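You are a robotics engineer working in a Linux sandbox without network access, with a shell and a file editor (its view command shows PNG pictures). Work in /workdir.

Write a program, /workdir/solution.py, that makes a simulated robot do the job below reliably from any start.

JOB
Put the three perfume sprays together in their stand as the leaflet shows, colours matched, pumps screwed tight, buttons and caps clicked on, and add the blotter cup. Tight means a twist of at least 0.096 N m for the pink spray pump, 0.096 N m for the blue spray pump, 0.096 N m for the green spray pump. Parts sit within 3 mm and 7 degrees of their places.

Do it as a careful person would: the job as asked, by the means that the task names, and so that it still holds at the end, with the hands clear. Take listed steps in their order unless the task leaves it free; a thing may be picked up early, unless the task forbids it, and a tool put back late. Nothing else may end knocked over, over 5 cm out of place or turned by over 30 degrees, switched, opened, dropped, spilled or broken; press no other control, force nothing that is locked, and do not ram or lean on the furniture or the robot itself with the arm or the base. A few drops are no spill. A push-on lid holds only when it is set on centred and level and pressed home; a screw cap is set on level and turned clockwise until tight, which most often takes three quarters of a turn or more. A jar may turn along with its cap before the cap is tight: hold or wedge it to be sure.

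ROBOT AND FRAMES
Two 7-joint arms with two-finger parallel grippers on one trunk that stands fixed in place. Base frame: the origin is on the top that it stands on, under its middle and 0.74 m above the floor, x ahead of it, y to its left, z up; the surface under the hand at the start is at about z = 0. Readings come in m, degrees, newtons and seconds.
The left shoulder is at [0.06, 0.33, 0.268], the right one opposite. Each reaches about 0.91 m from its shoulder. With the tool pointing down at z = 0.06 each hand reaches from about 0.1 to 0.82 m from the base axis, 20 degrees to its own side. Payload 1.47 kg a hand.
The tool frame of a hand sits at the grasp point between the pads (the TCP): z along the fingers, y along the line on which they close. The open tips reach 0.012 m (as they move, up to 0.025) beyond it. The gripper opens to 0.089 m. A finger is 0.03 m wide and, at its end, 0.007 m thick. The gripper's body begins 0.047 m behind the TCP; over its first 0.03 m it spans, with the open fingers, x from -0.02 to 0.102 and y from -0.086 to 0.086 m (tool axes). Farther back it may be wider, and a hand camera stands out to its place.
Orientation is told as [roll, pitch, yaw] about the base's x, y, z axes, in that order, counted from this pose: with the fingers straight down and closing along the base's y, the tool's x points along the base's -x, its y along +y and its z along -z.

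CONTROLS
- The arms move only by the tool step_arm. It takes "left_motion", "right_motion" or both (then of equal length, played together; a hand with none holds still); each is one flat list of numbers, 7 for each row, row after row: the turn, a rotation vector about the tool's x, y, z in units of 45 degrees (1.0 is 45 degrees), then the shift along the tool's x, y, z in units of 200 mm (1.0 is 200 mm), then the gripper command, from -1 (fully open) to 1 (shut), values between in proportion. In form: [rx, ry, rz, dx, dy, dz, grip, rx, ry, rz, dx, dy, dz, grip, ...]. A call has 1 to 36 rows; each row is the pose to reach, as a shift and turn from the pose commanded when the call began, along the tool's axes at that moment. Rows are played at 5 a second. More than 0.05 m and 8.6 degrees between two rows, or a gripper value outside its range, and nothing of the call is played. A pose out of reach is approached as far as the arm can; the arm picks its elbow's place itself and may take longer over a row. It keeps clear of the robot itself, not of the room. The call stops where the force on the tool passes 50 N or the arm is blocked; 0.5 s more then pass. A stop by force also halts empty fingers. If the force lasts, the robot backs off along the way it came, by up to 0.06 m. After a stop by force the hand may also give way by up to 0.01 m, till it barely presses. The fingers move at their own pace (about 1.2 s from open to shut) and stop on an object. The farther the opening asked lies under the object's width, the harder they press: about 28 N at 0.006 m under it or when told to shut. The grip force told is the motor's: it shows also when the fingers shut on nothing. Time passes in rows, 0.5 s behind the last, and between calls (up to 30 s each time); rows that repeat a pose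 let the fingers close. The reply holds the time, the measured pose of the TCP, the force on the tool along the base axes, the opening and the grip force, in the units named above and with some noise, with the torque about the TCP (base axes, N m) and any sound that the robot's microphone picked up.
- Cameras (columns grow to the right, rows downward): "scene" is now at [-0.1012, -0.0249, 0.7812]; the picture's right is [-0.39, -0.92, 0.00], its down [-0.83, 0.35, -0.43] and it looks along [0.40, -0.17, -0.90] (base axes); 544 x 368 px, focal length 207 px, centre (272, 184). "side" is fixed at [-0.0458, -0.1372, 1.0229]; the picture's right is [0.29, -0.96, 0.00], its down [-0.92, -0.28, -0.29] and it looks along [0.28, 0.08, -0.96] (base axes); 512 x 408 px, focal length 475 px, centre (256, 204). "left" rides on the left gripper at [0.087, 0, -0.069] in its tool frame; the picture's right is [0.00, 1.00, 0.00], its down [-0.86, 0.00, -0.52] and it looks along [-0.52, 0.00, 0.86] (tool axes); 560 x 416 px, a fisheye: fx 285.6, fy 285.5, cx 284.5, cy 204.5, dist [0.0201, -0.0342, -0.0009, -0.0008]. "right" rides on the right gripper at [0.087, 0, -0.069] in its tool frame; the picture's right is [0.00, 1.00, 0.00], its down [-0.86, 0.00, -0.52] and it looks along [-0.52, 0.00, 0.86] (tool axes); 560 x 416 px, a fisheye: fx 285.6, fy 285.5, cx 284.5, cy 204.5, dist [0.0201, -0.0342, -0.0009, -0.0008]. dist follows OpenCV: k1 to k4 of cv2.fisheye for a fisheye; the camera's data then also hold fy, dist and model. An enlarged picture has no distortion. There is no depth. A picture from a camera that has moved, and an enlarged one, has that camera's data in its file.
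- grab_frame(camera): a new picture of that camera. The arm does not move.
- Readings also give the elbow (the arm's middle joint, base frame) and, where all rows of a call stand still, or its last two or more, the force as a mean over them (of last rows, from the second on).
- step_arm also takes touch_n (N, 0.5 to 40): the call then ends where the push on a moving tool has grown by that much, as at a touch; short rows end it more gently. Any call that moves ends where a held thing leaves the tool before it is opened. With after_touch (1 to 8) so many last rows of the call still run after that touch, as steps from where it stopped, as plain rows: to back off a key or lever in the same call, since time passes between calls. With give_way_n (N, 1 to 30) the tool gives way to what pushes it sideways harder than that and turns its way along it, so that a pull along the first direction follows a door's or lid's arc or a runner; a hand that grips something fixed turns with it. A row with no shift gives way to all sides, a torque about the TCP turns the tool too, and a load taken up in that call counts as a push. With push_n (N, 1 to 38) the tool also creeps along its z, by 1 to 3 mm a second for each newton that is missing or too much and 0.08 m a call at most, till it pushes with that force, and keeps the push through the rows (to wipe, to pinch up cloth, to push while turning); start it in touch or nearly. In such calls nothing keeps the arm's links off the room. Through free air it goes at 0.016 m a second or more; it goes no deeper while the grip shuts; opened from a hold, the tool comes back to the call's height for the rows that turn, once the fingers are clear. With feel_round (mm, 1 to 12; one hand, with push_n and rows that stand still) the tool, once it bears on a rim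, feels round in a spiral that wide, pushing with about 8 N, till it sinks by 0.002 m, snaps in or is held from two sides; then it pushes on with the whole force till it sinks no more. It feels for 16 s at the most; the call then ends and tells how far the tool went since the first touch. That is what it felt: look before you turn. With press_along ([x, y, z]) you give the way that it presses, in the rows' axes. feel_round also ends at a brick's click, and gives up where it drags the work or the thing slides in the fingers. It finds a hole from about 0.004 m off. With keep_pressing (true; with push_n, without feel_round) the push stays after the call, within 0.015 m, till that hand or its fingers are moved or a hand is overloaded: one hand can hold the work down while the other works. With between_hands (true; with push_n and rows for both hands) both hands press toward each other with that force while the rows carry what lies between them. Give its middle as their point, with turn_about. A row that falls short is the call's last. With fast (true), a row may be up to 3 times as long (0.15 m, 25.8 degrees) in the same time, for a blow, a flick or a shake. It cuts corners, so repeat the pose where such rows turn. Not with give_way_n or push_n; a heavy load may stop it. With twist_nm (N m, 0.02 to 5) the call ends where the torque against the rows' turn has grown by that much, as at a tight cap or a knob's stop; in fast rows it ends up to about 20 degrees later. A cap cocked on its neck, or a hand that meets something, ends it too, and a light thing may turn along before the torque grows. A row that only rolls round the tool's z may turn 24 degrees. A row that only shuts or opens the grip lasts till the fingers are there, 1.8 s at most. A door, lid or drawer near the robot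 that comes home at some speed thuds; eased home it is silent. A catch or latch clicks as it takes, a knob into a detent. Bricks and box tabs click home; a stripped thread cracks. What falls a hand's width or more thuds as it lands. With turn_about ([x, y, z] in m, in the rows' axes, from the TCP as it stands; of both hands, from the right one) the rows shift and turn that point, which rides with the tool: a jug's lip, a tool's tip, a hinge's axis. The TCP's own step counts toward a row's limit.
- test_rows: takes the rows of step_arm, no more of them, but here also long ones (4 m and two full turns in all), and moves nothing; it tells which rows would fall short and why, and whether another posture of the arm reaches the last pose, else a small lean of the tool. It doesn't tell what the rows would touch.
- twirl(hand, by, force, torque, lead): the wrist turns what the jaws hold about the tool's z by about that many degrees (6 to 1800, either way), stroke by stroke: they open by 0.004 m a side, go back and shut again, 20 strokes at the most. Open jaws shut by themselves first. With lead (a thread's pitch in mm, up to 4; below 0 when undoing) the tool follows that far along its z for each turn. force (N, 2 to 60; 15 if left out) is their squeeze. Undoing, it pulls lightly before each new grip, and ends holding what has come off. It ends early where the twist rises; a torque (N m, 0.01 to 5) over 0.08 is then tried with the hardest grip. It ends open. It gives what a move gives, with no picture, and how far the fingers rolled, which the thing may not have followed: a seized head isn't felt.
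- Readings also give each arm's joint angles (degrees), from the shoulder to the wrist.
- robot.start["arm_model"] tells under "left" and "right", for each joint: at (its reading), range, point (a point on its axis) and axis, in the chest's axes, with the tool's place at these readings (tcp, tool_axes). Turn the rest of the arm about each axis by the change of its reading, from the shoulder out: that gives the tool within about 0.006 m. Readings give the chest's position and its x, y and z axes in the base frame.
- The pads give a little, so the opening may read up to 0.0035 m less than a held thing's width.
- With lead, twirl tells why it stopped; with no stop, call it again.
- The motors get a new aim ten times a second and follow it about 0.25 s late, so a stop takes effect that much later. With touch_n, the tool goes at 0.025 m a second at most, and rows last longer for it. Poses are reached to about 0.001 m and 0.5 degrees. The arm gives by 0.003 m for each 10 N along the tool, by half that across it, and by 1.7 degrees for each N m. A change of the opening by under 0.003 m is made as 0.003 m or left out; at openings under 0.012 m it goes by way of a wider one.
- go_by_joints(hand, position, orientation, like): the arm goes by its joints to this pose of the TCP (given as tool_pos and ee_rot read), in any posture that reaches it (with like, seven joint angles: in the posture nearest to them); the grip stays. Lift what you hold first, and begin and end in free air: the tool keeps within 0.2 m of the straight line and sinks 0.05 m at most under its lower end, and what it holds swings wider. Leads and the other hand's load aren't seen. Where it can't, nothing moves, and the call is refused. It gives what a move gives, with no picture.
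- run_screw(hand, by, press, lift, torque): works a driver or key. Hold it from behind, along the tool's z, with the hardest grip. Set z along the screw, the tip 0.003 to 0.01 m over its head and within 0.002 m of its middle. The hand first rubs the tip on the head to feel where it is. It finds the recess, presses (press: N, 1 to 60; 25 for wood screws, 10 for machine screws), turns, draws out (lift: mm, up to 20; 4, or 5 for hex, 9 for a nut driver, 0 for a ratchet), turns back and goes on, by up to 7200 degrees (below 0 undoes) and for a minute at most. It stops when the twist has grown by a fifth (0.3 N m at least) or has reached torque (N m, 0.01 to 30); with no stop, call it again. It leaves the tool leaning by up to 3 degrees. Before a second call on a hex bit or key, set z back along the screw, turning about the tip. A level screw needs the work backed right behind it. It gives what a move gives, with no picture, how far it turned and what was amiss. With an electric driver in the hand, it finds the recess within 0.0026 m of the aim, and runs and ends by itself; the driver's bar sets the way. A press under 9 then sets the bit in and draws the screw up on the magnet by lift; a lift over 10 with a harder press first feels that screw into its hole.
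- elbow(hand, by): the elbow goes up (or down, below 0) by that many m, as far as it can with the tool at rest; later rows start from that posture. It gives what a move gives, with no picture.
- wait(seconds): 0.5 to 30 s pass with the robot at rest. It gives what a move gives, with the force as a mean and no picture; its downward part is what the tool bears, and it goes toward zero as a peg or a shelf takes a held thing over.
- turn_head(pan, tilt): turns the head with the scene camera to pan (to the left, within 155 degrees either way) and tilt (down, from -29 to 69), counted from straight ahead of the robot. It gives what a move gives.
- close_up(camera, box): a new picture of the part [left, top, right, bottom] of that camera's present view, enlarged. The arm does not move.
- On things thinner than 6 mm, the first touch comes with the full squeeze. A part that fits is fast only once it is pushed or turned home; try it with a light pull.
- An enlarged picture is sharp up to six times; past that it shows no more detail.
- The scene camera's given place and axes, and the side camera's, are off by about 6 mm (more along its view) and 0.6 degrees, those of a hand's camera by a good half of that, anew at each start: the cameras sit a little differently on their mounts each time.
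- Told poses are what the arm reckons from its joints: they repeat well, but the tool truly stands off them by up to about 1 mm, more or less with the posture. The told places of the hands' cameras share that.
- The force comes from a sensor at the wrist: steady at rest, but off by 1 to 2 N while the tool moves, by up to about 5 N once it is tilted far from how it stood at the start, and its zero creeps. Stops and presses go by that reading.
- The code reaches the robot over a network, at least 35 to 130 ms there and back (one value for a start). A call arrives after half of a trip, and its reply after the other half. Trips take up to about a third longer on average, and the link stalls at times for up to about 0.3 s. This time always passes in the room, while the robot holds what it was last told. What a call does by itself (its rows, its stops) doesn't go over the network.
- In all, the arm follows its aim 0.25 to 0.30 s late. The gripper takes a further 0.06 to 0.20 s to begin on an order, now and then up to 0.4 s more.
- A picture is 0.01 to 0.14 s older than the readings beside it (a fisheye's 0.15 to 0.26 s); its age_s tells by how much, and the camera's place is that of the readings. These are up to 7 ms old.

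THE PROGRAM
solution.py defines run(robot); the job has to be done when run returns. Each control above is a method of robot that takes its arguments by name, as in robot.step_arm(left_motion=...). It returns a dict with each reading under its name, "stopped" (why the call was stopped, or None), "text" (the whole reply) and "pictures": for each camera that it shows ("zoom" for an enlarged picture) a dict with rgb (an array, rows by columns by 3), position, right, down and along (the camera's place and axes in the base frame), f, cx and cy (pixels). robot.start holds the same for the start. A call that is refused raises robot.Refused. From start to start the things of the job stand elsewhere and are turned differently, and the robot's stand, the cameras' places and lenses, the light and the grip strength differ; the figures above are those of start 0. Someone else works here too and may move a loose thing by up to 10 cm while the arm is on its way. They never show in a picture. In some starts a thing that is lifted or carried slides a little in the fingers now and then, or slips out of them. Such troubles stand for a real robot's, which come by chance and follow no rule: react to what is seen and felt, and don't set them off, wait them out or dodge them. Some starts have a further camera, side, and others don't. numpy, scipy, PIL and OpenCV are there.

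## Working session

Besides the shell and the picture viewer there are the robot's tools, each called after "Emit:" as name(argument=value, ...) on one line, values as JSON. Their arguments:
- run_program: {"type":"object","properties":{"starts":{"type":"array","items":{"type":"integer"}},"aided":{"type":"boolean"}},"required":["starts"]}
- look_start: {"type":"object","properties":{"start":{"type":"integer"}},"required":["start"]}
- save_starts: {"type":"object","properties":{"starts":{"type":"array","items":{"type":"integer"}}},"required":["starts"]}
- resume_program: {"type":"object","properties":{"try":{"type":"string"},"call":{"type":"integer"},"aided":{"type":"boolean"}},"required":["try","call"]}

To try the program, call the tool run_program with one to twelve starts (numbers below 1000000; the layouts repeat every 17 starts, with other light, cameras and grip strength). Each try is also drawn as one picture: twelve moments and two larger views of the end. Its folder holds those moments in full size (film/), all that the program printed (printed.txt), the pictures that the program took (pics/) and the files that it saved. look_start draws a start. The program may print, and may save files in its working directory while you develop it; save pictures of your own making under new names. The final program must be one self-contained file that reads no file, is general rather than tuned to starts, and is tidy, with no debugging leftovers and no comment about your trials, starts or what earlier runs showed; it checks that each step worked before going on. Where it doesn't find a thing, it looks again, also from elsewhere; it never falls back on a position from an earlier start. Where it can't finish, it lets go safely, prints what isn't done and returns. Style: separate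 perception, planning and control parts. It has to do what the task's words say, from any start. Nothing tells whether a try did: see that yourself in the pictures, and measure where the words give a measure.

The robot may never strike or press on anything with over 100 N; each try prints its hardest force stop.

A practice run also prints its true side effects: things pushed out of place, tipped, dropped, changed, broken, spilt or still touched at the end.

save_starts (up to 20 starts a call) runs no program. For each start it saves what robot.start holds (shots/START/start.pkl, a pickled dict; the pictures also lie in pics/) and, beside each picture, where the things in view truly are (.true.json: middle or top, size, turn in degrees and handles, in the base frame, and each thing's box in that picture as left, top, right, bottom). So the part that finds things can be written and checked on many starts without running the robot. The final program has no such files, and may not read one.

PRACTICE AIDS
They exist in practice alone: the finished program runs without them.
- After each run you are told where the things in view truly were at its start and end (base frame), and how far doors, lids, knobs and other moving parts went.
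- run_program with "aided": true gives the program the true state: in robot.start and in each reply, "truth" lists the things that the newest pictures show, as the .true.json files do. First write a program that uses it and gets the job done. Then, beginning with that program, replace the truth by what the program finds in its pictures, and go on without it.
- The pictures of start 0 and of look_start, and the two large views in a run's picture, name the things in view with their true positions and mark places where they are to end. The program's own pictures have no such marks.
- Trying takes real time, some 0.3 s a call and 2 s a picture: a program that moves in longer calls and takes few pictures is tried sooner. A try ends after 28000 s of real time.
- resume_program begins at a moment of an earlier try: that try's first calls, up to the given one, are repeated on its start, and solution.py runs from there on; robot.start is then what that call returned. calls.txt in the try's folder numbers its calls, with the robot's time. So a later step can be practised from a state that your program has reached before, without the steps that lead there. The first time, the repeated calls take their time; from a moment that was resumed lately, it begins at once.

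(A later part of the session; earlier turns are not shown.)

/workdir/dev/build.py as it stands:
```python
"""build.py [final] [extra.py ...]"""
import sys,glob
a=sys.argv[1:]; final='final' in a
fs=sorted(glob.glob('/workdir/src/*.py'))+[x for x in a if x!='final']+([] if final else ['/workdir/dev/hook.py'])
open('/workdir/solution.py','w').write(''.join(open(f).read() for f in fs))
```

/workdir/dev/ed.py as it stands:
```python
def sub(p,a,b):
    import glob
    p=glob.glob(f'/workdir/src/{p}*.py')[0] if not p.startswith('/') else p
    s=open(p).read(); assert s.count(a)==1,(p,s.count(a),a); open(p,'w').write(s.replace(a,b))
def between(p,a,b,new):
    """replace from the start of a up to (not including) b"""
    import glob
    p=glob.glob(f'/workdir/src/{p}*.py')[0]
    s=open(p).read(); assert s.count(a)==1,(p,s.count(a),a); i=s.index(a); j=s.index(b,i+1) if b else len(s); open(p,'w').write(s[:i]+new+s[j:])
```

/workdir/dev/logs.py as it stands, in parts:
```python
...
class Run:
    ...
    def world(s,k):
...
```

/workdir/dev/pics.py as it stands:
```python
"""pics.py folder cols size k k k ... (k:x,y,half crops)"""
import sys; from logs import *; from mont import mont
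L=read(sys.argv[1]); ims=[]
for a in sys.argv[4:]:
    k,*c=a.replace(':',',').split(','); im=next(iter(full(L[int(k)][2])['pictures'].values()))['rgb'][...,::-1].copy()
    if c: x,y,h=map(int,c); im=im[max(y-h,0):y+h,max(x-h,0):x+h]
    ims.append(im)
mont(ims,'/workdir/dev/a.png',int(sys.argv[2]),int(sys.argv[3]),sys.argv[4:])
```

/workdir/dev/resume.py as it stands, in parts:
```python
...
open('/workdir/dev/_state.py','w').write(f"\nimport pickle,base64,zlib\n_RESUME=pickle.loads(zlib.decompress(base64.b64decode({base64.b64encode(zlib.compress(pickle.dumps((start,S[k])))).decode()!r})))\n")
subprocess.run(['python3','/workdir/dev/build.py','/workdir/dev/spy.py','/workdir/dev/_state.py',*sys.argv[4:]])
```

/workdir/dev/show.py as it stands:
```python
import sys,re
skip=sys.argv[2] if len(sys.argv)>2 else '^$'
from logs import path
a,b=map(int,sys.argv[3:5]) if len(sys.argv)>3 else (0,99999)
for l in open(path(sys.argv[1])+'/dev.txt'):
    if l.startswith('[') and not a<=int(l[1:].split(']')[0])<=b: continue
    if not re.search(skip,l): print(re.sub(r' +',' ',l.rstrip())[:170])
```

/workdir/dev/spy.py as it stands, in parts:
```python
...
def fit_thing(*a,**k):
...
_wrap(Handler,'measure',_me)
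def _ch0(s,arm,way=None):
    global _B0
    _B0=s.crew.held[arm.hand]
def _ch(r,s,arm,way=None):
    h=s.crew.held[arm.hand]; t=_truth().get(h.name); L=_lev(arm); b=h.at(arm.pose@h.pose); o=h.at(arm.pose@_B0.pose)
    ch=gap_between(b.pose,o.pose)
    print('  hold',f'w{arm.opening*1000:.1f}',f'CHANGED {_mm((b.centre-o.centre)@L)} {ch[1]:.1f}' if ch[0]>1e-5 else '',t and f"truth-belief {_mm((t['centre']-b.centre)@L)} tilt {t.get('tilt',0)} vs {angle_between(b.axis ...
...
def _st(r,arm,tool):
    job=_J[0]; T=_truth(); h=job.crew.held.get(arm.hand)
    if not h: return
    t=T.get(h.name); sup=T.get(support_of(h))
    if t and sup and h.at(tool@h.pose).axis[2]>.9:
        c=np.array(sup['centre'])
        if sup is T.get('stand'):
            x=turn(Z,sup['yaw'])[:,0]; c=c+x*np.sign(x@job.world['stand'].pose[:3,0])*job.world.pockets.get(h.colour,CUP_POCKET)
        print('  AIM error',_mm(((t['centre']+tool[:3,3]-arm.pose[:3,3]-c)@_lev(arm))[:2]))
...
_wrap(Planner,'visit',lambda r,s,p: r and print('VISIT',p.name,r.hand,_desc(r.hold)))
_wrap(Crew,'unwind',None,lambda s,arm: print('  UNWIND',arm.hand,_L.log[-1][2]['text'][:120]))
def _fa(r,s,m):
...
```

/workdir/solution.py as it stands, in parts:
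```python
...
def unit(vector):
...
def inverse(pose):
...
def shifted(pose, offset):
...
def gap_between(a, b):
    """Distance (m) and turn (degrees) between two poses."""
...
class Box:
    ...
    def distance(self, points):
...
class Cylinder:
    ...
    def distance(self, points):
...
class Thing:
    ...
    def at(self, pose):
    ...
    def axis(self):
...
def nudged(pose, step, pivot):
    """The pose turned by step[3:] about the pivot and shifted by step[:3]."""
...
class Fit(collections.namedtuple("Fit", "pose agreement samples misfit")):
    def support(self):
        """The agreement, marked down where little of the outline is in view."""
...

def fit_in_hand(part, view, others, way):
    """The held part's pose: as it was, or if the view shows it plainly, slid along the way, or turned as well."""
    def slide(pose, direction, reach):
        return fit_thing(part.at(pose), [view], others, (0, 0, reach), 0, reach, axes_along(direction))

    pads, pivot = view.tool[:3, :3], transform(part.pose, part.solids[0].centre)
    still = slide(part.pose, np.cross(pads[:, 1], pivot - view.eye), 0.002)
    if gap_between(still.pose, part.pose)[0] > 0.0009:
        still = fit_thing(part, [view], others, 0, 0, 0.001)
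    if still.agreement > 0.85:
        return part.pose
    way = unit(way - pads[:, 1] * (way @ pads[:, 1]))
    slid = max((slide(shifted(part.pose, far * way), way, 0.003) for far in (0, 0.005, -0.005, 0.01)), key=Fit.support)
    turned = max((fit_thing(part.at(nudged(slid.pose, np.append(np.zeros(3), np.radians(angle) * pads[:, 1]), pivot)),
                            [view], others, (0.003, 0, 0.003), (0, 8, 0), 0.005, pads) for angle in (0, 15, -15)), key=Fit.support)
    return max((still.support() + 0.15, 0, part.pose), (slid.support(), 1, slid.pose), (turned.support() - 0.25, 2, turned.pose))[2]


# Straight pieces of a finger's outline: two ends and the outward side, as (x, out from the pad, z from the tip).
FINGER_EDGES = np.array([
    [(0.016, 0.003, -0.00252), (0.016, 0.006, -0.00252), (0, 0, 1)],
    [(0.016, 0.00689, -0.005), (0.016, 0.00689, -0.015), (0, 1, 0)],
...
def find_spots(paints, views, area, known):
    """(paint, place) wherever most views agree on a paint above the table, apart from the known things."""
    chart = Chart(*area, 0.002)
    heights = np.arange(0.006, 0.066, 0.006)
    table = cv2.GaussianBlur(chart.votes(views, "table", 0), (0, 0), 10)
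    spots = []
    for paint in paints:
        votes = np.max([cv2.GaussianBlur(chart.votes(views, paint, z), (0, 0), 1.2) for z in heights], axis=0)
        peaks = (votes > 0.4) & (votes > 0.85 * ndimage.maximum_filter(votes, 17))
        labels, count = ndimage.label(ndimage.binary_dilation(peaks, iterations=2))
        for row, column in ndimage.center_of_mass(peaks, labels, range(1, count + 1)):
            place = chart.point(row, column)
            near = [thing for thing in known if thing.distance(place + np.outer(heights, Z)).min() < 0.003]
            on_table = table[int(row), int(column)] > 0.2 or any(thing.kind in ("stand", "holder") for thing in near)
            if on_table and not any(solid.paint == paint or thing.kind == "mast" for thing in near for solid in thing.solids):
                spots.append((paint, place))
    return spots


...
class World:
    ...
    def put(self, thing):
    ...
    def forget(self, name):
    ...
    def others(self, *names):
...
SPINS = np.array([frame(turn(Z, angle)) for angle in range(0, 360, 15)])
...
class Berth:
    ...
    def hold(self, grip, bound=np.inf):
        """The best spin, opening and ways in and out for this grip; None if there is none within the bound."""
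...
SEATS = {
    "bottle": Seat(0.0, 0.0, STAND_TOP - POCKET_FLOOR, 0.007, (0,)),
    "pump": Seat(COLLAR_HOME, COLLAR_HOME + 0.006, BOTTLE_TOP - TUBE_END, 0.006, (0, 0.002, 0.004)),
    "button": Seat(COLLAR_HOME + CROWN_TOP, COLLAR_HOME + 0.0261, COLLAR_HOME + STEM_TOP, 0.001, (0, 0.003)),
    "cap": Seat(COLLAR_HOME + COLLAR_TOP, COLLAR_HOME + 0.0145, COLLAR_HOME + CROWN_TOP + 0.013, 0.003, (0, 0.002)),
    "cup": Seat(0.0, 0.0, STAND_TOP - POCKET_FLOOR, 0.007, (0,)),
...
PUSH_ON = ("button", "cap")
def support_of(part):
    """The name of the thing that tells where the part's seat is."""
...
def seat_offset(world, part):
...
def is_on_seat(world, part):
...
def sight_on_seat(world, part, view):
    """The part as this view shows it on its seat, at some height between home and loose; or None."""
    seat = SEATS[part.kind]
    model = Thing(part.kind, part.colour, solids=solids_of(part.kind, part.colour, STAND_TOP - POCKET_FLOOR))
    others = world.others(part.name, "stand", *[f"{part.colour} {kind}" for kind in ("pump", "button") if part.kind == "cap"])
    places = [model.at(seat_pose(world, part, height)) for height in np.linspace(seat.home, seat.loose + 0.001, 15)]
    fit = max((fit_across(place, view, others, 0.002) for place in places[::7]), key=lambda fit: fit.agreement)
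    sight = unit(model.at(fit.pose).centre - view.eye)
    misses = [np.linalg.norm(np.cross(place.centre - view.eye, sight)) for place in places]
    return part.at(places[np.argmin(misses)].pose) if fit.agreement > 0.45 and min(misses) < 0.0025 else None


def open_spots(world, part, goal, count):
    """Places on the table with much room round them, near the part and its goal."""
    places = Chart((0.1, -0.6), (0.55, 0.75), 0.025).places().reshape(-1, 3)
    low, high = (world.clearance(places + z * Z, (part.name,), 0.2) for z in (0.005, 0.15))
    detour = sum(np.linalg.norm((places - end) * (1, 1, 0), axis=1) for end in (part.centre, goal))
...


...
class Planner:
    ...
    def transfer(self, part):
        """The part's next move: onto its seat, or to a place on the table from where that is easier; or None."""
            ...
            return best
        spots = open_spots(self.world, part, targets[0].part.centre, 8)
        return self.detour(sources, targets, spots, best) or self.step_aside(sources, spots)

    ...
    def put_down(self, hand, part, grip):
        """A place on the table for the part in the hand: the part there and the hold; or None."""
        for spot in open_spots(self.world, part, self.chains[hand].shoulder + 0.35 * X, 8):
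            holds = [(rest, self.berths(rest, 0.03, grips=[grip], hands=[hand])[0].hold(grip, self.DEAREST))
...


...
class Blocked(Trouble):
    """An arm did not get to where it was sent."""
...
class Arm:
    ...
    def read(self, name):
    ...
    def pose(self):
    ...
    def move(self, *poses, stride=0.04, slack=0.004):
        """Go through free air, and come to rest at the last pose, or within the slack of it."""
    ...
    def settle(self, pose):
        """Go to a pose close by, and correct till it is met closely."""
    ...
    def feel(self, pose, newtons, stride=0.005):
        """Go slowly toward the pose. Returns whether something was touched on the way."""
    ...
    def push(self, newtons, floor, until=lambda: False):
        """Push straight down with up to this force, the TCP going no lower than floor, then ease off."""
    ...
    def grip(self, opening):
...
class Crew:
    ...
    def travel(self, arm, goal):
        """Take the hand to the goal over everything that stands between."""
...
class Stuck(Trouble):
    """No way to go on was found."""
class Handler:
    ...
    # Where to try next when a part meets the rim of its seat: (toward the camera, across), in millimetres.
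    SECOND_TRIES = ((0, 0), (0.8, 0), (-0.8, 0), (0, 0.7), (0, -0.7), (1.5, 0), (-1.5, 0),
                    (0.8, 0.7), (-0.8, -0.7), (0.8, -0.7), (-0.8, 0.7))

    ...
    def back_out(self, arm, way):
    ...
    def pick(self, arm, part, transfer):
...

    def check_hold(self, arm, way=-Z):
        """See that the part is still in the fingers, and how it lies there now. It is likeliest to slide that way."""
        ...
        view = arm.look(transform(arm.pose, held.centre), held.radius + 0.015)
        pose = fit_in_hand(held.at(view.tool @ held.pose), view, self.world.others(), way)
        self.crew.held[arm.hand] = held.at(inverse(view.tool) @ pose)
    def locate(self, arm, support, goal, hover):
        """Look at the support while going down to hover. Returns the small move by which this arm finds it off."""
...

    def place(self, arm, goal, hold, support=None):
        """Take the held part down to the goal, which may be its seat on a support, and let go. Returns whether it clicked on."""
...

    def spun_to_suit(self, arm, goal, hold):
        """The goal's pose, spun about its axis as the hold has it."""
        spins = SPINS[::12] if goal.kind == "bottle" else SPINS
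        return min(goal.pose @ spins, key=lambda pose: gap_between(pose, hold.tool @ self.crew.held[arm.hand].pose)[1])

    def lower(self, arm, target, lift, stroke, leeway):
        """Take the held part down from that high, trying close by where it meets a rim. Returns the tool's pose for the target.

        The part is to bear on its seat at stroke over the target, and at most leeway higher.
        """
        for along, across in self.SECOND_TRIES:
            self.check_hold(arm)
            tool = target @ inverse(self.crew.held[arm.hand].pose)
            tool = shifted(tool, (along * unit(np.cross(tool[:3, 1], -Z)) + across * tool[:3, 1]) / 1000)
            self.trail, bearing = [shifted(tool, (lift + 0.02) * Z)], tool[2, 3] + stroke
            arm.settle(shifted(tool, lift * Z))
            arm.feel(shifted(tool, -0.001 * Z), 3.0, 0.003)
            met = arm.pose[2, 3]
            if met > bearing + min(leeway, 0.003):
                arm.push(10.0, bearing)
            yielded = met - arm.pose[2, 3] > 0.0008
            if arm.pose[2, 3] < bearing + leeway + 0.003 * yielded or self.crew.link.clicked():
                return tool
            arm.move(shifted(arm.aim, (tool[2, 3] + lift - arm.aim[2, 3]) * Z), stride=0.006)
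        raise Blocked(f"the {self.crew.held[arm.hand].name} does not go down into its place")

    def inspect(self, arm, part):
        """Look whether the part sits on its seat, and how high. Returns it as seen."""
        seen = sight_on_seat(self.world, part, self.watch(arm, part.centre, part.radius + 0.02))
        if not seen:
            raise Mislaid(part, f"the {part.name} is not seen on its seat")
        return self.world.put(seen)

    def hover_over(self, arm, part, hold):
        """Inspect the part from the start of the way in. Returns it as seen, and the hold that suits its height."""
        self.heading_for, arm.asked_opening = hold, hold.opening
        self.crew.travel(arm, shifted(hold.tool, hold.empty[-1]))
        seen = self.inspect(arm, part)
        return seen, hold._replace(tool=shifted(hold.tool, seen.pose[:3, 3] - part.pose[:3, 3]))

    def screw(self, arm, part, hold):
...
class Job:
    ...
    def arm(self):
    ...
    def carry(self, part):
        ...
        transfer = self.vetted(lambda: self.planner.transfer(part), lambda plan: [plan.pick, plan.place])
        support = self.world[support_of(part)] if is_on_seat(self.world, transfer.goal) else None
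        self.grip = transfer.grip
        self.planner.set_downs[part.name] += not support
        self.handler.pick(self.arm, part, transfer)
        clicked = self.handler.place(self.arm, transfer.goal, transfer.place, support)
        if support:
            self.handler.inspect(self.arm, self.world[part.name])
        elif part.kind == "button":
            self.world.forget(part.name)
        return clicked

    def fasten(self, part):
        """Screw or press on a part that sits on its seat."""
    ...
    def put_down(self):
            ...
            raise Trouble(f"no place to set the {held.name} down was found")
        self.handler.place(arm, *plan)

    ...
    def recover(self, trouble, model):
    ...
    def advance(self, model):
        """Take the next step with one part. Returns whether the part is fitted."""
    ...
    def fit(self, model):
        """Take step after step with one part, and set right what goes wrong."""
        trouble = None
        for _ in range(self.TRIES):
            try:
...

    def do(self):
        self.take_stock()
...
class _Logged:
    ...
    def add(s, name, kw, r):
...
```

```bash
cd /workdir && export PYTHONPATH=dev:$PYTHONPATH OMP_NUM_THREADS=1 && python3 dev/show.py 037 'feel' 470 492 | cut -c1-160; python3 dev/calls.py 037_start22 483 491 | cut -c1-230; grep -c ' hold ' runs/037_start22/dev.txt; python3 dev/pics.py 037 4 300 483 485 487 63
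```

```text
[470] VETO [True, False] row 21: the arm is stretched; short by 0.01 m and 1.0 degrees; another
[470] PLAN pink button left 10.6 lean60 w13 u-12 v3 to[0.31 0.106 0.085] | c6.1 tilt60 cam-165 o27 e1 l3 | c2.7 tilt60 cam35 o27 e1 l1 t None
[473] UNWIND left left hand would fall short: row 20 (row 20: the arm is stretched; short by 0.011 m and 2.0 degrees; another posture of t
[479] meas pink button a1.00/70 [0.5,-0.4,-0.5]
[481] meas pink button a0.95/70 [0.4,-0.5,-0.5]
[483] meas pink button a0.71/70 [0.5,-0.5,-0.5]
[485] hold w12.8 CHANGED [1.6,-0.0,0.7] 14.4 truth-belief [-2.1,0.6,-0.2] tilt 0 vs 14
[487] hold w12.8 truth-belief [-2.4,0.2,-0.3] tilt 0 vs 14
[489] Trouble: the part slipped out of the left hand.
left_tool_pos: [0.332, 0.6513, 0.3607]
left_ee_rot: [0.1, 0.2, -130.2]
left_ft_force: [-0.1, 0.0, -0.1]
left_m
left_tool_pos: [0.3319, 0.6518, 0.3596]
left_ee_rot: [0.0, 0.0, -130.1]
left_ft_force: [-0.1, 0.5, -0.1]
left_
left_tool_pos: [0.3308, 0.6511, 0.3612]
left_ee_rot: [-0.1, 0.2, -130.3]
left_ft_force: [0.0, 0.4, -0.3]
left_
left_tool_pos: [0.3309, 0.6517, 0.3617]
left_ee_rot: [0.1, 0.2, -130.1]
left_ft_force: [0.1, 0.3, -0.1]
left_m
left_tool_pos: [0.3305, 0.6518, 0.3601]
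left_ee_rot: [0.0, 0.2, -130.0]
left_ft_force: [-0.2, 0.5, -0.2]
left_
left_tool_pos: [0.3299, 0.6514, 0.3615]
left_ee_rot: [0.1, 0.2, -130.0]
left_ft_force: [-0.4, 0.5, -0.2]
left_
left_tool_pos: [0.3306, 0.6514, 0.3603]
left_ee_rot: [-0.1, 0.1, -130.3]
left_ft_force: [0.0, 0.1, 0.0]
left_m
left_tool_pos: [0.3306, 0.6515, 0.3616]
left_ee_rot: [-0.1, 0.3, -130.0]
left_ft_force: [-0.3, 0.6, -0.3]
left
left_tool_pos: [0.3296, 0.6516, 0.3608]
left_ee_rot: [0.2, 0.1, -130.1]
left_ft_force: [-0.3, 0.6, 0.0]
left_m
left_tool_pos: [0.3311, 0.6516, 0.361]
left_ee_rot: [0.0, 0.2, -130.0]
left_ft_force: [-0.1, 0.9, 0.1]
left_me
left_tool_pos: [0.3304, 0.6514, 0.3618]
left_ee_rot: [0.0, 0.1, -130.1]
left_ft_force: [-0.4, 0.4, 0.1]
left_m
left_tool_pos: [0.3304, 0.6519, 0.3604]
left_ee_rot: [-0.2, 0.1, -130.2]
left_ft_force: [-0.3, 0.3, 0.3]
left_
left_tool_pos: [0.3303, 0.6514, 0.36]
left_ee_rot: [-0.2, 0.0, -130.2]
left_ft_force: [-0.4, 0.5, 0.3]
left_me
left_tool_pos: [0.331, 0.6516, 0.361]
left_ee_rot: [0.0, 0.0, -130.2]
left_ft_force: [-0.5, 0.5, 0.6]
left_mea
483 close_up
484 step_arm left 2  1930.4 [0.1735, -0.3243, 0.0272] [0.2, 60.0, 15.2] J [48, 72, 30, 60, 32, 72, -118] F [1.2, 0.8, 0.0] w 0.0128 
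485 close_up
486 step_arm left 11  1933.5 [0.2071, -0.315, 0.0873] [0.2, 60.0, 15.2] J [44, 67, 30, 58, 31, 78, -115] F [1.4, 0.3, -0.2] w 0.0128 
487 close_up
488 test_rows left every row is in reach
489 step_arm left 20  1936.2 [0.191, -0.2535, 0.0985] [38.9, 31.4, 56.8] J [50, 53, 19, 70, 28, 83, -79] F [0.9, 0.3, -0.3] w 0.0 stopped in row 8 (left hand): the held thing left the tool; the commanded pose is now the measured o
490 step_arm left 7  1938.3 [0.1907, -0.2535, 0.1384] [38.9, 31.5, 56.8] J [50, 50, 20, 68, 28, 86, -77] F [0.8, 0.5, -0.1] w 0.0 
34
```

View /workdir/dev/a.png

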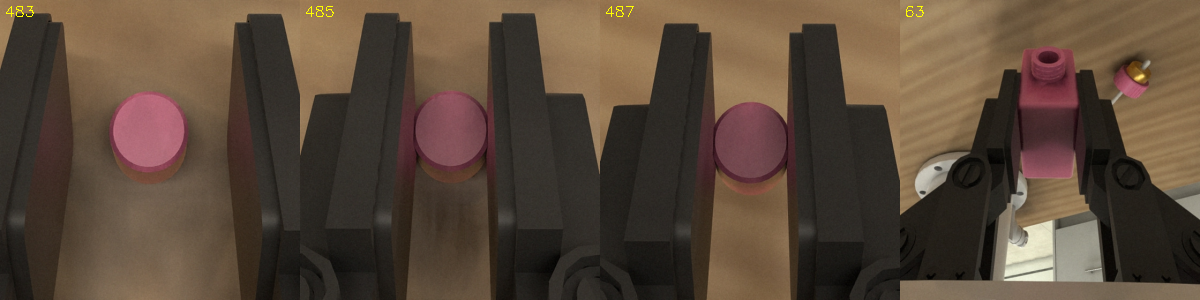

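```bash
cd /workdir && export PYTHONPATH=dev:$PYTHONPATH OMP_NUM_THREADS=1 && python3 - <<'E'
from ed import *
sub('35','''def fit_in_hand(part, view, others, way):
    """The held part's pose: as it was, or if the view shows it plainly, slid along the way, or turned as well."""''',
'''def fit_in_hand(part, view, others, way, knocked):
    """The held part's pose: as it was or, if the view shows it plainly, slid along the way. A knock may also have turned it."""''')
between('35','    turned = max((fit_thing','\n\n# Straight pieces','''    options = [(still.support() + 0.15, part.pose), (slid.support(), slid.pose)]
    for angle in (0, 15, -15) if knocked else ():
        guess = part.at(nudged(slid.pose, np.append(np.zeros(3), np.radians(angle) * pads[:, 1]), pivot))
        turned = fit_thing(guess, [view], others, (0.003, 0, 0.003), (0, 8, 0), 0.005, pads)
        options.append((turned.support() - 0.25, turned.pose))
    return max(options, key=lambda option: option[0])[1]
''')
sub('80','def check_hold(self, arm, way=-Z):','def check_hold(self, arm, way=-Z, knocked=False):')
sub('80','view, self.world.others(), way)','view, self.world.others(), way, knocked)')
between('80','    def place(self','    def inspect(','''    def spun_to_suit(self, arm, goal, hold):
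        """The goal's pose, spun about its axis as the hold has it."""
        spins = SPINS[::12] if goal.kind == "bottle" else SPINS
        return min(goal.pose @ spins, key=lambda pose: gap_between(pose, hold.tool @ self.crew.held[arm.hand].pose)[1])

    def descend(self, arm, goal, hold, nudge=(0, 0)):
        """Take the held part down to the goal, or till it touches. Returns the tool's pose for the goal."""
        self.check_hold(arm, knocked=any(nudge))
        tool = self.spun_to_suit(arm, goal, hold) @ inverse(self.crew.held[arm.hand].pose)
        tool = shifted(tool, (nudge[0] * unit(np.cross(tool[:3, 1], -Z)) + nudge[1] * tool[:3, 1]) / 1000)
        self.trail = [shifted(tool, hold.loaded[-1] + 0.015 * Z)]
        arm.settle(shifted(tool, hold.loaded[-1] - 0.005 * Z))
        arm.feel(shifted(tool, -0.001 * Z), 3.0, 0.003)
        return tool

    def let_go(self, arm, goal, hold):
        arm.grip(hold.opening)
        del self.crew.held[arm.hand]
        self.world.put(goal)
        self.back_out(arm, hold.empty)

    def set_down(self, arm, goal, hold):
        """Put the held part on the table."""
        self.heading_for = hold
        self.crew.travel(arm, shifted(hold.tool, hold.loaded[-1] + 0.02 * Z))
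        tool = self.descend(arm, goal, hold)
        if arm.pose[2, 3] > tool[2, 3] + 0.008:
            raise Blocked(f"the {goal.name} meets something above the table")
        self.let_go(arm, goal, hold)
        if goal.kind == "button":
            self.world.forget(goal.name)

    def insert(self, arm, goal, hold):
        """Put the held part on its seat, and press it on if it is a button or cap. Returns whether it clicked."""
        self.heading_for, link = hold, self.crew.link
        hover = shifted(hold.tool, hold.loaded[-1])
        self.crew.travel(arm, shifted(hover, 0.04 * Z))
        stroke = SEATS[goal.kind].loose - seat_offset(self.world, goal)[2] if goal.kind in PUSH_ON else 0.0
        goal = goal.at(self.locate(arm, self.world[support_of(goal)], goal, hover) @ goal.pose)
        link.sounds.clear()
        tool = self.find_seat(arm, goal, hold, stroke)
        if goal.kind in PUSH_ON and not link.clicked():
            arm.push(self.HARDEST_PRESS, tool[2, 3], link.clicked)
        self.let_go(arm, goal, hold)
        return goal.kind in PUSH_ON and link.clicked()

    def find_seat(self, arm, goal, hold, stroke):
        """Lower the part till it bears on its seat, stroke over the goal. Where it meets a rim, try close by."""
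        leeway = SEATS[goal.kind].leeway
        for nudge in self.NUDGES:
            tool = self.descend(arm, goal, hold, nudge)
            met, bearing = arm.pose[2, 3], tool[2, 3] + stroke
            if met > bearing + min(leeway, 0.003):
                arm.push(10.0, bearing)
            yielded = met - arm.pose[2, 3] > 0.0008
            if arm.pose[2, 3] < bearing + leeway + 0.003 * yielded or self.crew.link.clicked():
                return tool
            arm.move(shifted(arm.aim, (tool[2, 3] + hold.loaded[-1][2] - 0.005 - arm.aim[2, 3]) * Z), stride=0.006)
        raise Blocked(f"the {goal.name} does not go down into its place")

''')
sub('80','''    SECOND_TRIES = ((0, 0), (0.8, 0), (-0.8, 0), (0, 0.7), (0, -0.7), (1.5, 0), (-1.5, 0),
                    (0.8, 0.7), (-0.8, -0.7), (0.8, -0.7), (-0.8, 0.7))''','''    NUDGES = ((0, 0), (0.8, 0), (-0.8, 0), (0, 0.7), (0, -0.7), (1.5, 0), (-1.5, 0),
              (0.8, 0.7), (-0.8, -0.7), (0.8, -0.7), (-0.8, 0.7))''')
between('90','        support = self.world[support_of(part)] if is_on','    def fasten','''        self.grip = transfer.grip
        self.handler.pick(self.arm, part, transfer)
        if not is_on_seat(self.world, transfer.goal):
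            self.planner.set_downs[part.name] += 1
            self.handler.set_down(self.arm, transfer.goal, transfer.place)
            return False
        clicked = self.handler.insert(self.arm, transfer.goal, transfer.place)
        self.handler.inspect(self.arm, self.world[part.name])
        return clicked

''')
sub('90','self.handler.place(arm, *plan)','self.handler.set_down(arm, *plan)')
between('90','        trouble = None\n        for _ in range(self.TRIES)','    def do(self)','''        trouble, dead_ends = None, 0
        for _ in range(self.TRIES):
            try:
                if trouble:
                    self.recover(trouble, model)
                trouble = None
                if self.advance(model):
                    self.done.add(model.name)
                    return
            except Trouble as latest:
                trouble, dead_ends = latest, dead_ends + isinstance(latest, Stuck)
                if isinstance(trouble, Missing) or dead_ends > 2:
                    raise
        raise Stuck(f"the {model.name} could not be fitted in {self.TRIES} steps")

''')
sub('65','''def open_spots(world, part, goal, count):
    """Places on the table with much room round them, near the part and its goal."""''','''def open_spots(world, part, goal, shunned, count=8):
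    """Places on the table with much room round them, near the part and its goal, and away from the shunned poses."""''')
sub('65','''    spots = []
    while len(spots)''','''    for pose in shunned:
        merits[np.linalg.norm(places - pose[:3, 3], axis=1) < 0.06] -= 0.5
    spots = []
    while len(spots)''')
sub('65','targets[0].part.centre, 8)','targets[0].part.centre, sum(self.vetoes.values(), []))')
sub('65','+ 0.35 * X, 8):','+ 0.35 * X, self.vetoes[hand]):')
sub('65','if fit.agreement > 0.45 and min(misses)','if fit.agreement > (0.3 if part.kind == "cup" else 0.45) and min(misses)')
s=open('dev/spy.py').read()
s=s.replace("def _ch0(s,arm,way=None)","def _ch0(s,arm,*a,**k)").replace("def _ch(r,s,arm,way=None)","def _ch(r,s,arm,*a,**k)").replace("_L.log[-1][2]['text'][:120]))","_L.log[-1][2]['text'].splitlines()[0][:120]))")
s=s.replace("    if t and sup and h.at(tool@h.pose).axis[2]>.9:","    if t and sup and h.at(tool@h.pose).axis[2]>.9 and job.world['stand'].distance(tool[:3,3]*(1,1,0))<.01:")
open('dev/spy.py','w').write(s)
E
python3 dev/build.py dev/spy.py && python3 -m pyflakes solution.py 2>/dev/null | head; python3 -c "import solution"
```

```text
(no output)
```

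Emit:
run_program(starts=[21,22,24,25], aided=true)

```text
start 21: the program ran to its end; ended at 1264 s after 773 calls; force stops 0; side effects: none; picture: runs/038_start21/film.png
truly, at the start (base frame, m): marble perfume stand middle [0.281, -0.002, 0.014], turned 105.0 degrees; pink perfume bottle middle [0.246, 0.167, 0.031], turned 106.0 degrees; blue perfume bottle middle [0.151, 0.15, 0.031], turned -41.0 degrees; green perfume bottle middle [0.304, 0.2, 0.031], turned -38.0 degrees; blotter cup middle [0.12, -0.13, 0.042], turned 5.0 degrees; pink spray pump middle [0.378, -0.18, 0.012], turned 92.0 degrees; pink spray button middle [0.372, 0.094, 0.007], turned 9.0 degrees; pink spray cap middle [0.28, 0.355, 0.014], turned -171.0 degrees; blue spray pump middle [0.357, -0.31, 0.012], turned 127.0 degrees; blue spray button middle [0.037, -0.169, 0.007], turned -126.0 degrees; blue spray cap middle [0.317, 0.265, 0.014], turned 178.0 degrees; green spray pump middle [0.177, -0.283, 0.012], turned 94.0 degrees; green spray button middle [0.374, -0.03, 0.007], turned -17.0 degrees; green spray cap middle [0.183, -0.015, 0.014], turned 2.0 degrees; perfume spray leaflet middle [0.548, -0.109, 0.133], turned -97.0 degrees; pump holder middle [0.263, -0.234, 0.025], turned -98.0 degrees
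truly, at the end (base frame, m): marble perfume stand middle [0.281, -0.001, 0.014], turned 105.0 degrees; pink perfume bottle middle [0.305, -0.091, 0.043], turned 105.0 degrees; blue perfume bottle middle [0.289, -0.032, 0.043], turned 105.0 degrees; green perfume bottle middle [0.273, 0.029, 0.043], turned 105.0 degrees; blotter cup middle [0.257, 0.089, 0.054], turned -9.0 degrees; pink spray pump middle [0.305, -0.091, 0.062], turned 27.0 degrees; pink spray button middle [0.305, -0.091, 0.093], turned -5.0 degrees; pink spray cap middle [0.305, -0.091, 0.091], turned -6.0 degrees; blue spray pump middle [0.289, -0.032, 0.062], turned 29.0 degrees; blue spray button middle [0.289, -0.032, 0.092], turned 129.0 degrees; blue spray cap middle [0.289, -0.032, 0.091], turned 163.0 degrees; green spray pump middle [0.273, 0.029, 0.062], turned 17.0 degrees; green spray button middle [0.273, 0.029, 0.092], turned -2.0 degrees; green spray cap middle [0.273, 0.029, 0.091], turned -13.0 degrees; stepped side middle [0.165, 0.675, 0.083], turned -90.0 degrees; stepped side middle [0.165, 0.72, 0.083], turned -90.0 degrees

start 22: the program ran to its end; ended at 1323 s after 809 calls; force stops 0; side effects: none; picture: runs/038_start22/film.png
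truly, at the start (base frame, m): marble perfume stand middle [0.318, 0.014, 0.014], turned -85.0 degrees; pink perfume bottle middle [0.21, 0.151, 0.031], turned 45.0 degrees; blue perfume bottle middle [0.272, 0.245, 0.031], turned -176.0 degrees; green perfume bottle middle [0.079, 0.068, 0.031], turned 154.0 degrees; blotter cup middle [0.403, -0.268, 0.042], turned -107.0 degrees; pink spray pump middle [0.168, 0.053, 0.012], turned 162.0 degrees; pink spray button middle [0.14, -0.234, 0.007], turned -39.0 degrees; pink spray cap middle [0.449, 0.078, 0.014], turned 166.0 degrees; blue spray pump middle [0.334, -0.325, 0.012], turned -168.0 degrees; blue spray button middle [0.465, -0.009, 0.007], turned -153.0 degrees; blue spray cap middle [0.22, 0.253, 0.014], turned -154.0 degrees; green spray pump middle [0.211, -0.069, 0.012], turned 65.0 degrees; green spray button middle [0.254, 0.366, 0.007], turned 133.0 degrees; green spray cap middle [0.466, 0.299, 0.014], turned -142.0 degrees; pump holder middle [0.32, -0.19, 0.025], turned -90.0 degrees; perfume spray leaflet middle [0.605, -0.042, 0.133], turned -90.0 degrees
truly, at the end (base frame, m): marble perfume stand middle [0.318, 0.014, 0.014], turned -85.0 degrees; pink perfume bottle middle [0.309, 0.106, 0.043], turned 95.0 degrees; blue perfume bottle middle [0.315, 0.045, 0.043], turned -84.0 degrees; green perfume bottle middle [0.32, -0.017, 0.043], turned 95.0 degrees; blotter cup middle [0.327, -0.079, 0.054], turned -102.0 degrees; pink spray pump middle [0.309, 0.106, 0.062], turned -54.0 degrees; pink spray cap middle [0.309, 0.106, 0.091], turned -83.0 degrees; blue spray pump middle [0.315, 0.045, 0.062], turned 45.0 degrees; blue spray button middle [0.315, 0.045, 0.092], turned -55.0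 degrees; blue spray cap middle [0.315, 0.045, 0.091], turned -150.0 degrees; green spray pump middle [0.32, -0.017, 0.062], turned -173.0 degrees; green spray button middle [0.32, -0.017, 0.092], turned 63.0 degrees; green spray cap middle [0.32, -0.017, 0.091], turned 164.0 degrees; tester stand sign middle [0.215, 0.68, 0.039], turned -180.0 degrees; tester palette middle [0.323, -0.635, 0.017], turned -90.0 degrees; slotted holder middle [0.215, 0.725, 0.01], turned -90.0 degrees

start 24: the program ran to its end; ended at 870 s after 575 calls; force stops 0; side effects: none; picture: runs/038_start24/film.png
truly, at the start (base frame, m): marble perfume stand middle [0.325, -0.095, 0.014], turned -90.0 degrees; pink perfume bottle middle [0.363, 0.089, 0.031], turned -7.0 degrees; blue perfume bottle middle [0.481, 0.133, 0.031], turned 143.0 degrees; green perfume bottle middle [0.408, -0.186, 0.031], turned 47.0 degrees; blotter cup middle [0.143, -0.128, 0.042], turned -88.0 degrees; pink spray pump middle [0.172, -0.331, 0.012], turned 147.0 degrees; pink spray button middle [0.368, 0.146, 0.007], turned -115.0 degrees; pink spray cap middle [0.175, -0.043, 0.014], turned -84.0 degrees; blue spray pump middle [0.245, -0.103, 0.012], turned -25.0 degrees; blue spray button middle [0.401, -0.132, 0.007], turned 96.0 degrees; blue spray cap middle [0.282, 0.194, 0.014], turned 175.0 degrees; green spray pump middle [0.396, -0.04, 0.012], turned -59.0 degrees; green spray button middle [0.313, 0.061, 0.007], turned -57.0 degrees; green spray cap middle [0.464, 0.031, 0.014], turned -176.0 degrees; pump holder middle [0.32, -0.29, 0.025], turned -90.0 degrees; perfume spray leaflet middle [0.614, -0.128, 0.133], turned -90.0 degrees
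truly, at the end (base frame, m): marble perfume stand middle [0.325, -0.095, 0.014], turned -90.0 degrees; pink perfume bottle middle [0.325, -0.002, 0.043], turned -90.0 degrees; blue perfume bottle middle [0.325, -0.064, 0.043], turned 90.0 degrees; green perfume bottle middle [0.325, -0.125, 0.043], turned 90.0 degrees; blotter cup middle [0.143, -0.128, 0.042], turned -88.0 degrees; pink spray pump middle [0.172, -0.331, 0.012], turned 147.0 degrees; pink spray button middle [0.368, 0.146, 0.007], turned -115.0 degrees; pink spray cap middle [0.175, -0.043, 0.014], turned -84.0 degrees; blue spray pump middle [0.245, -0.103, 0.012], turned -25.0 degrees; blue spray button middle [0.401, -0.132, 0.007], turned 96.0 degrees; blue spray cap middle [0.282, 0.194, 0.014], turned 175.0 degrees; green spray pump middle [0.396, -0.04, 0.012], turned -59.0 degrees; green spray button middle [0.313, 0.061, 0.007], turned -57.0 degrees; green spray cap middle [0.464, 0.031, 0.014], turned -176.0 degrees; stepped side middle [0.215, 0.67, 0.083], turned -90.0 degrees; stepped side middle [0.215, 0.625, 0.083], turned -90.0 degrees

start 25: the program ran to its end; ended at 1305 s after 932 calls; force stops 0; side effects: none; picture: runs/038_start25/film.png
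truly, at the start (base frame, m): marble perfume stand middle [0.325, 0.405, 0.014], turned -90.0 degrees; pink perfume bottle middle [0.269, 0.572, 0.031], turned -6.0 degrees; blue perfume bottle middle [0.343, 0.689, 0.031], turned 177.0 degrees; green perfume bottle middle [0.463, 0.629, 0.031], turned -101.0 degrees; blotter cup middle [0.442, 0.293, 0.042], turned 68.0 degrees; pink spray pump middle [0.392, 0.456, 0.012], turned 36.0 degrees; pink spray button middle [0.089, 0.544, 0.007], turned 114.0 degrees; pink spray cap middle [0.446, 0.37, 0.014], turned -128.0 degrees; blue spray pump middle [0.128, 0.059, 0.012], turned 132.0 degrees; blue spray button middle [0.132, 0.22, 0.007], turned 139.0 degrees; blue spray cap middle [0.185, 0.495, 0.014], turned -119.0 degrees; green spray pump middle [0.248, 0.296, 0.012], turned -34.0 degrees; green spray button middle [0.178, 0.597, 0.007], turned 122.0 degrees; green spray cap middle [0.243, 0.43, 0.014], turned -131.0 degrees; powder brush middle [0.445, -0.017, 0.034], turned -90.0 degrees; orange eyeshadow pan middle [0.372, 0.016, 0.008], turned -90.0 degrees
truly, at the end (base frame, m): marble perfume stand middle [0.325, 0.405, 0.014], turned -90.0 degrees; pink perfume bottle middle [0.325, 0.498, 0.043], turned -90.0 degrees; blue perfume bottle middle [0.324, 0.436, 0.043], turned -90.0 degrees; green perfume bottle middle [0.325, 0.374, 0.043], turned -90.0 degrees; blotter cup middle [0.325, 0.313, 0.054], turned 99.0 degrees; pink spray pump middle [0.325, 0.498, 0.062], turned 23.0 degrees; pink spray button middle [0.325, 0.498, 0.092], turned 68.0 degrees; pink spray cap middle [0.325, 0.498, 0.091], turned -98.0 degrees; blue spray pump middle [0.324, 0.436, 0.062], turned 47.0 degrees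; blue spray cap middle [0.324, 0.436, 0.091], turned -164.0 degrees; green spray pump middle [0.325, 0.374, 0.062], turned -107.0 degrees; green spray button middle [0.325, 0.374, 0.092], turned 82.0 degrees; green spray cap middle [0.325, 0.374, 0.091], turned 156.0 degrees; palette mirror middle [0.393, -0.47, 0.049], turned -90.0 degrees; eyeshadow brush middle [0.337, -0.47, 0.026], turned -90.0 degrees; brush holder middle [0.365, -0.47, 0.015], turned -90.0 degrees
```

```bash
cd /workdir && python3 dev/stats.py 038 | cut -c1-170
```

```text
== 038_start21 plans 20 lowers 16 min meas [0.6, 0.77, 0.81] [773] real s 1304 cpu 215 MB 737 
[348] SLIP pinpum w24.0  truth-belief [0.0,0.5,-1.1] tilt 87 vs 90
[350] SLIP pinpum w24.0  truth-belief [-0.2,0.5,-0.4] tilt 87 vs 90
[357] SLIP pinpum w24.0  truth-belief [-0.7,0.6,0.7] tilt 3 vs 0
[381] veto blupum
[423] SLIP blupum w24.0  truth-belief [-0.7,-0.0,-1.1] tilt 87 vs 90
[425] SLIP blupum w24.0  truth-belief [0.3,-0.3,-1.0] tilt 87 vs 90
[432] SLIP blupum w24.0  truth-belief [-0.8,-0.4,-0.1] tilt 3 vs 0
[456] veto grepum
[457] veto grepum
[459] veto grepum
[755] aim cuprig [1.5, -0.8]
== 038_start22 plans 28 lowers 15 min meas [0.0, 0.62, 0.7] [809] real s 1376 cpu 196 MB 754 
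[332] SLIP pinpum w23.6  truth-belief [0.7,-0.3,2.1] tilt 2 vs 0
[400] aim blupum [-1.7, 0.2]
[470] veto pinbut
[471] veto pinbut
[472] veto pinbut
[473] veto pinbut
[474] veto pinbut
[475] veto pinbut
[476] veto pinbut
[477] veto pinbut
[478] veto pinbut
[479] veto pinbut
[480] veto pinbut
[493] SLIP pinbut w12.8  truth-belief [2.1,-0.6,-0.3] tilt 0 vs 0
[666] Trouble: the blue cap is not seen where it was.
[707] veto blucap
[708] veto blucap
== 038_start24 plans 8 lowers 3 min meas [0.92, 0.94, 0.94] [575] real s 996 cpu 377 MB 732 
[302] veto pinpum
[302] Trouble: no safe way to do the next step was found.
[435] Trouble: the left arm fell short of a pose.
[437] veto pinpum
[437] Trouble: no safe way to do the next step was found.
[568] Trouble: the left arm fell short of a pose.
[570] veto pinpum
[575] Not done: pink pump, blue pump, green pump, pink button, blue button, green button, pink cap, blue cap, 
== 038_start25 plans 18 lowers 16 min meas [0.0, 0.0, 0.0] [932] real s 1295 cpu 115 MB 817 
[403] SLIP pinpum w23.9  truth-belief [-0.1,0.1,-1.1] tilt 87 vs 90
[405] SLIP pinpum w23.9  truth-belief [-0.4,0.4,-0.6] tilt 87 vs 90
[412] SLIP pinpum w23.5  truth-belief [-0.5,-0.3,0.4] tilt 3 vs 0
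[471] SLIP blupum w23.9  truth-belief [-0.4,0.6,-1.1] tilt 87 vs 90
[473] SLIP blupum w23.9  truth-belief [-0.4,-0.5,-0.7] tilt 87 vs 90
[480] SLIP blupum w23.9  truth-belief [-0.8,0.1,1.0] tilt 3 vs 0
[699] Trouble: the pink cap is not seen where it was.
[782] aim blucap [-2.1, 0.6]
[819] SLIP grecap w23.5  truth-belief [0.8,-0.1,0.2] tilt 3 vs 0
[841] Trouble: the cup is not seen where it was.
[890] Trouble: the cup is 4 mm and 0 degrees off where it was.
```

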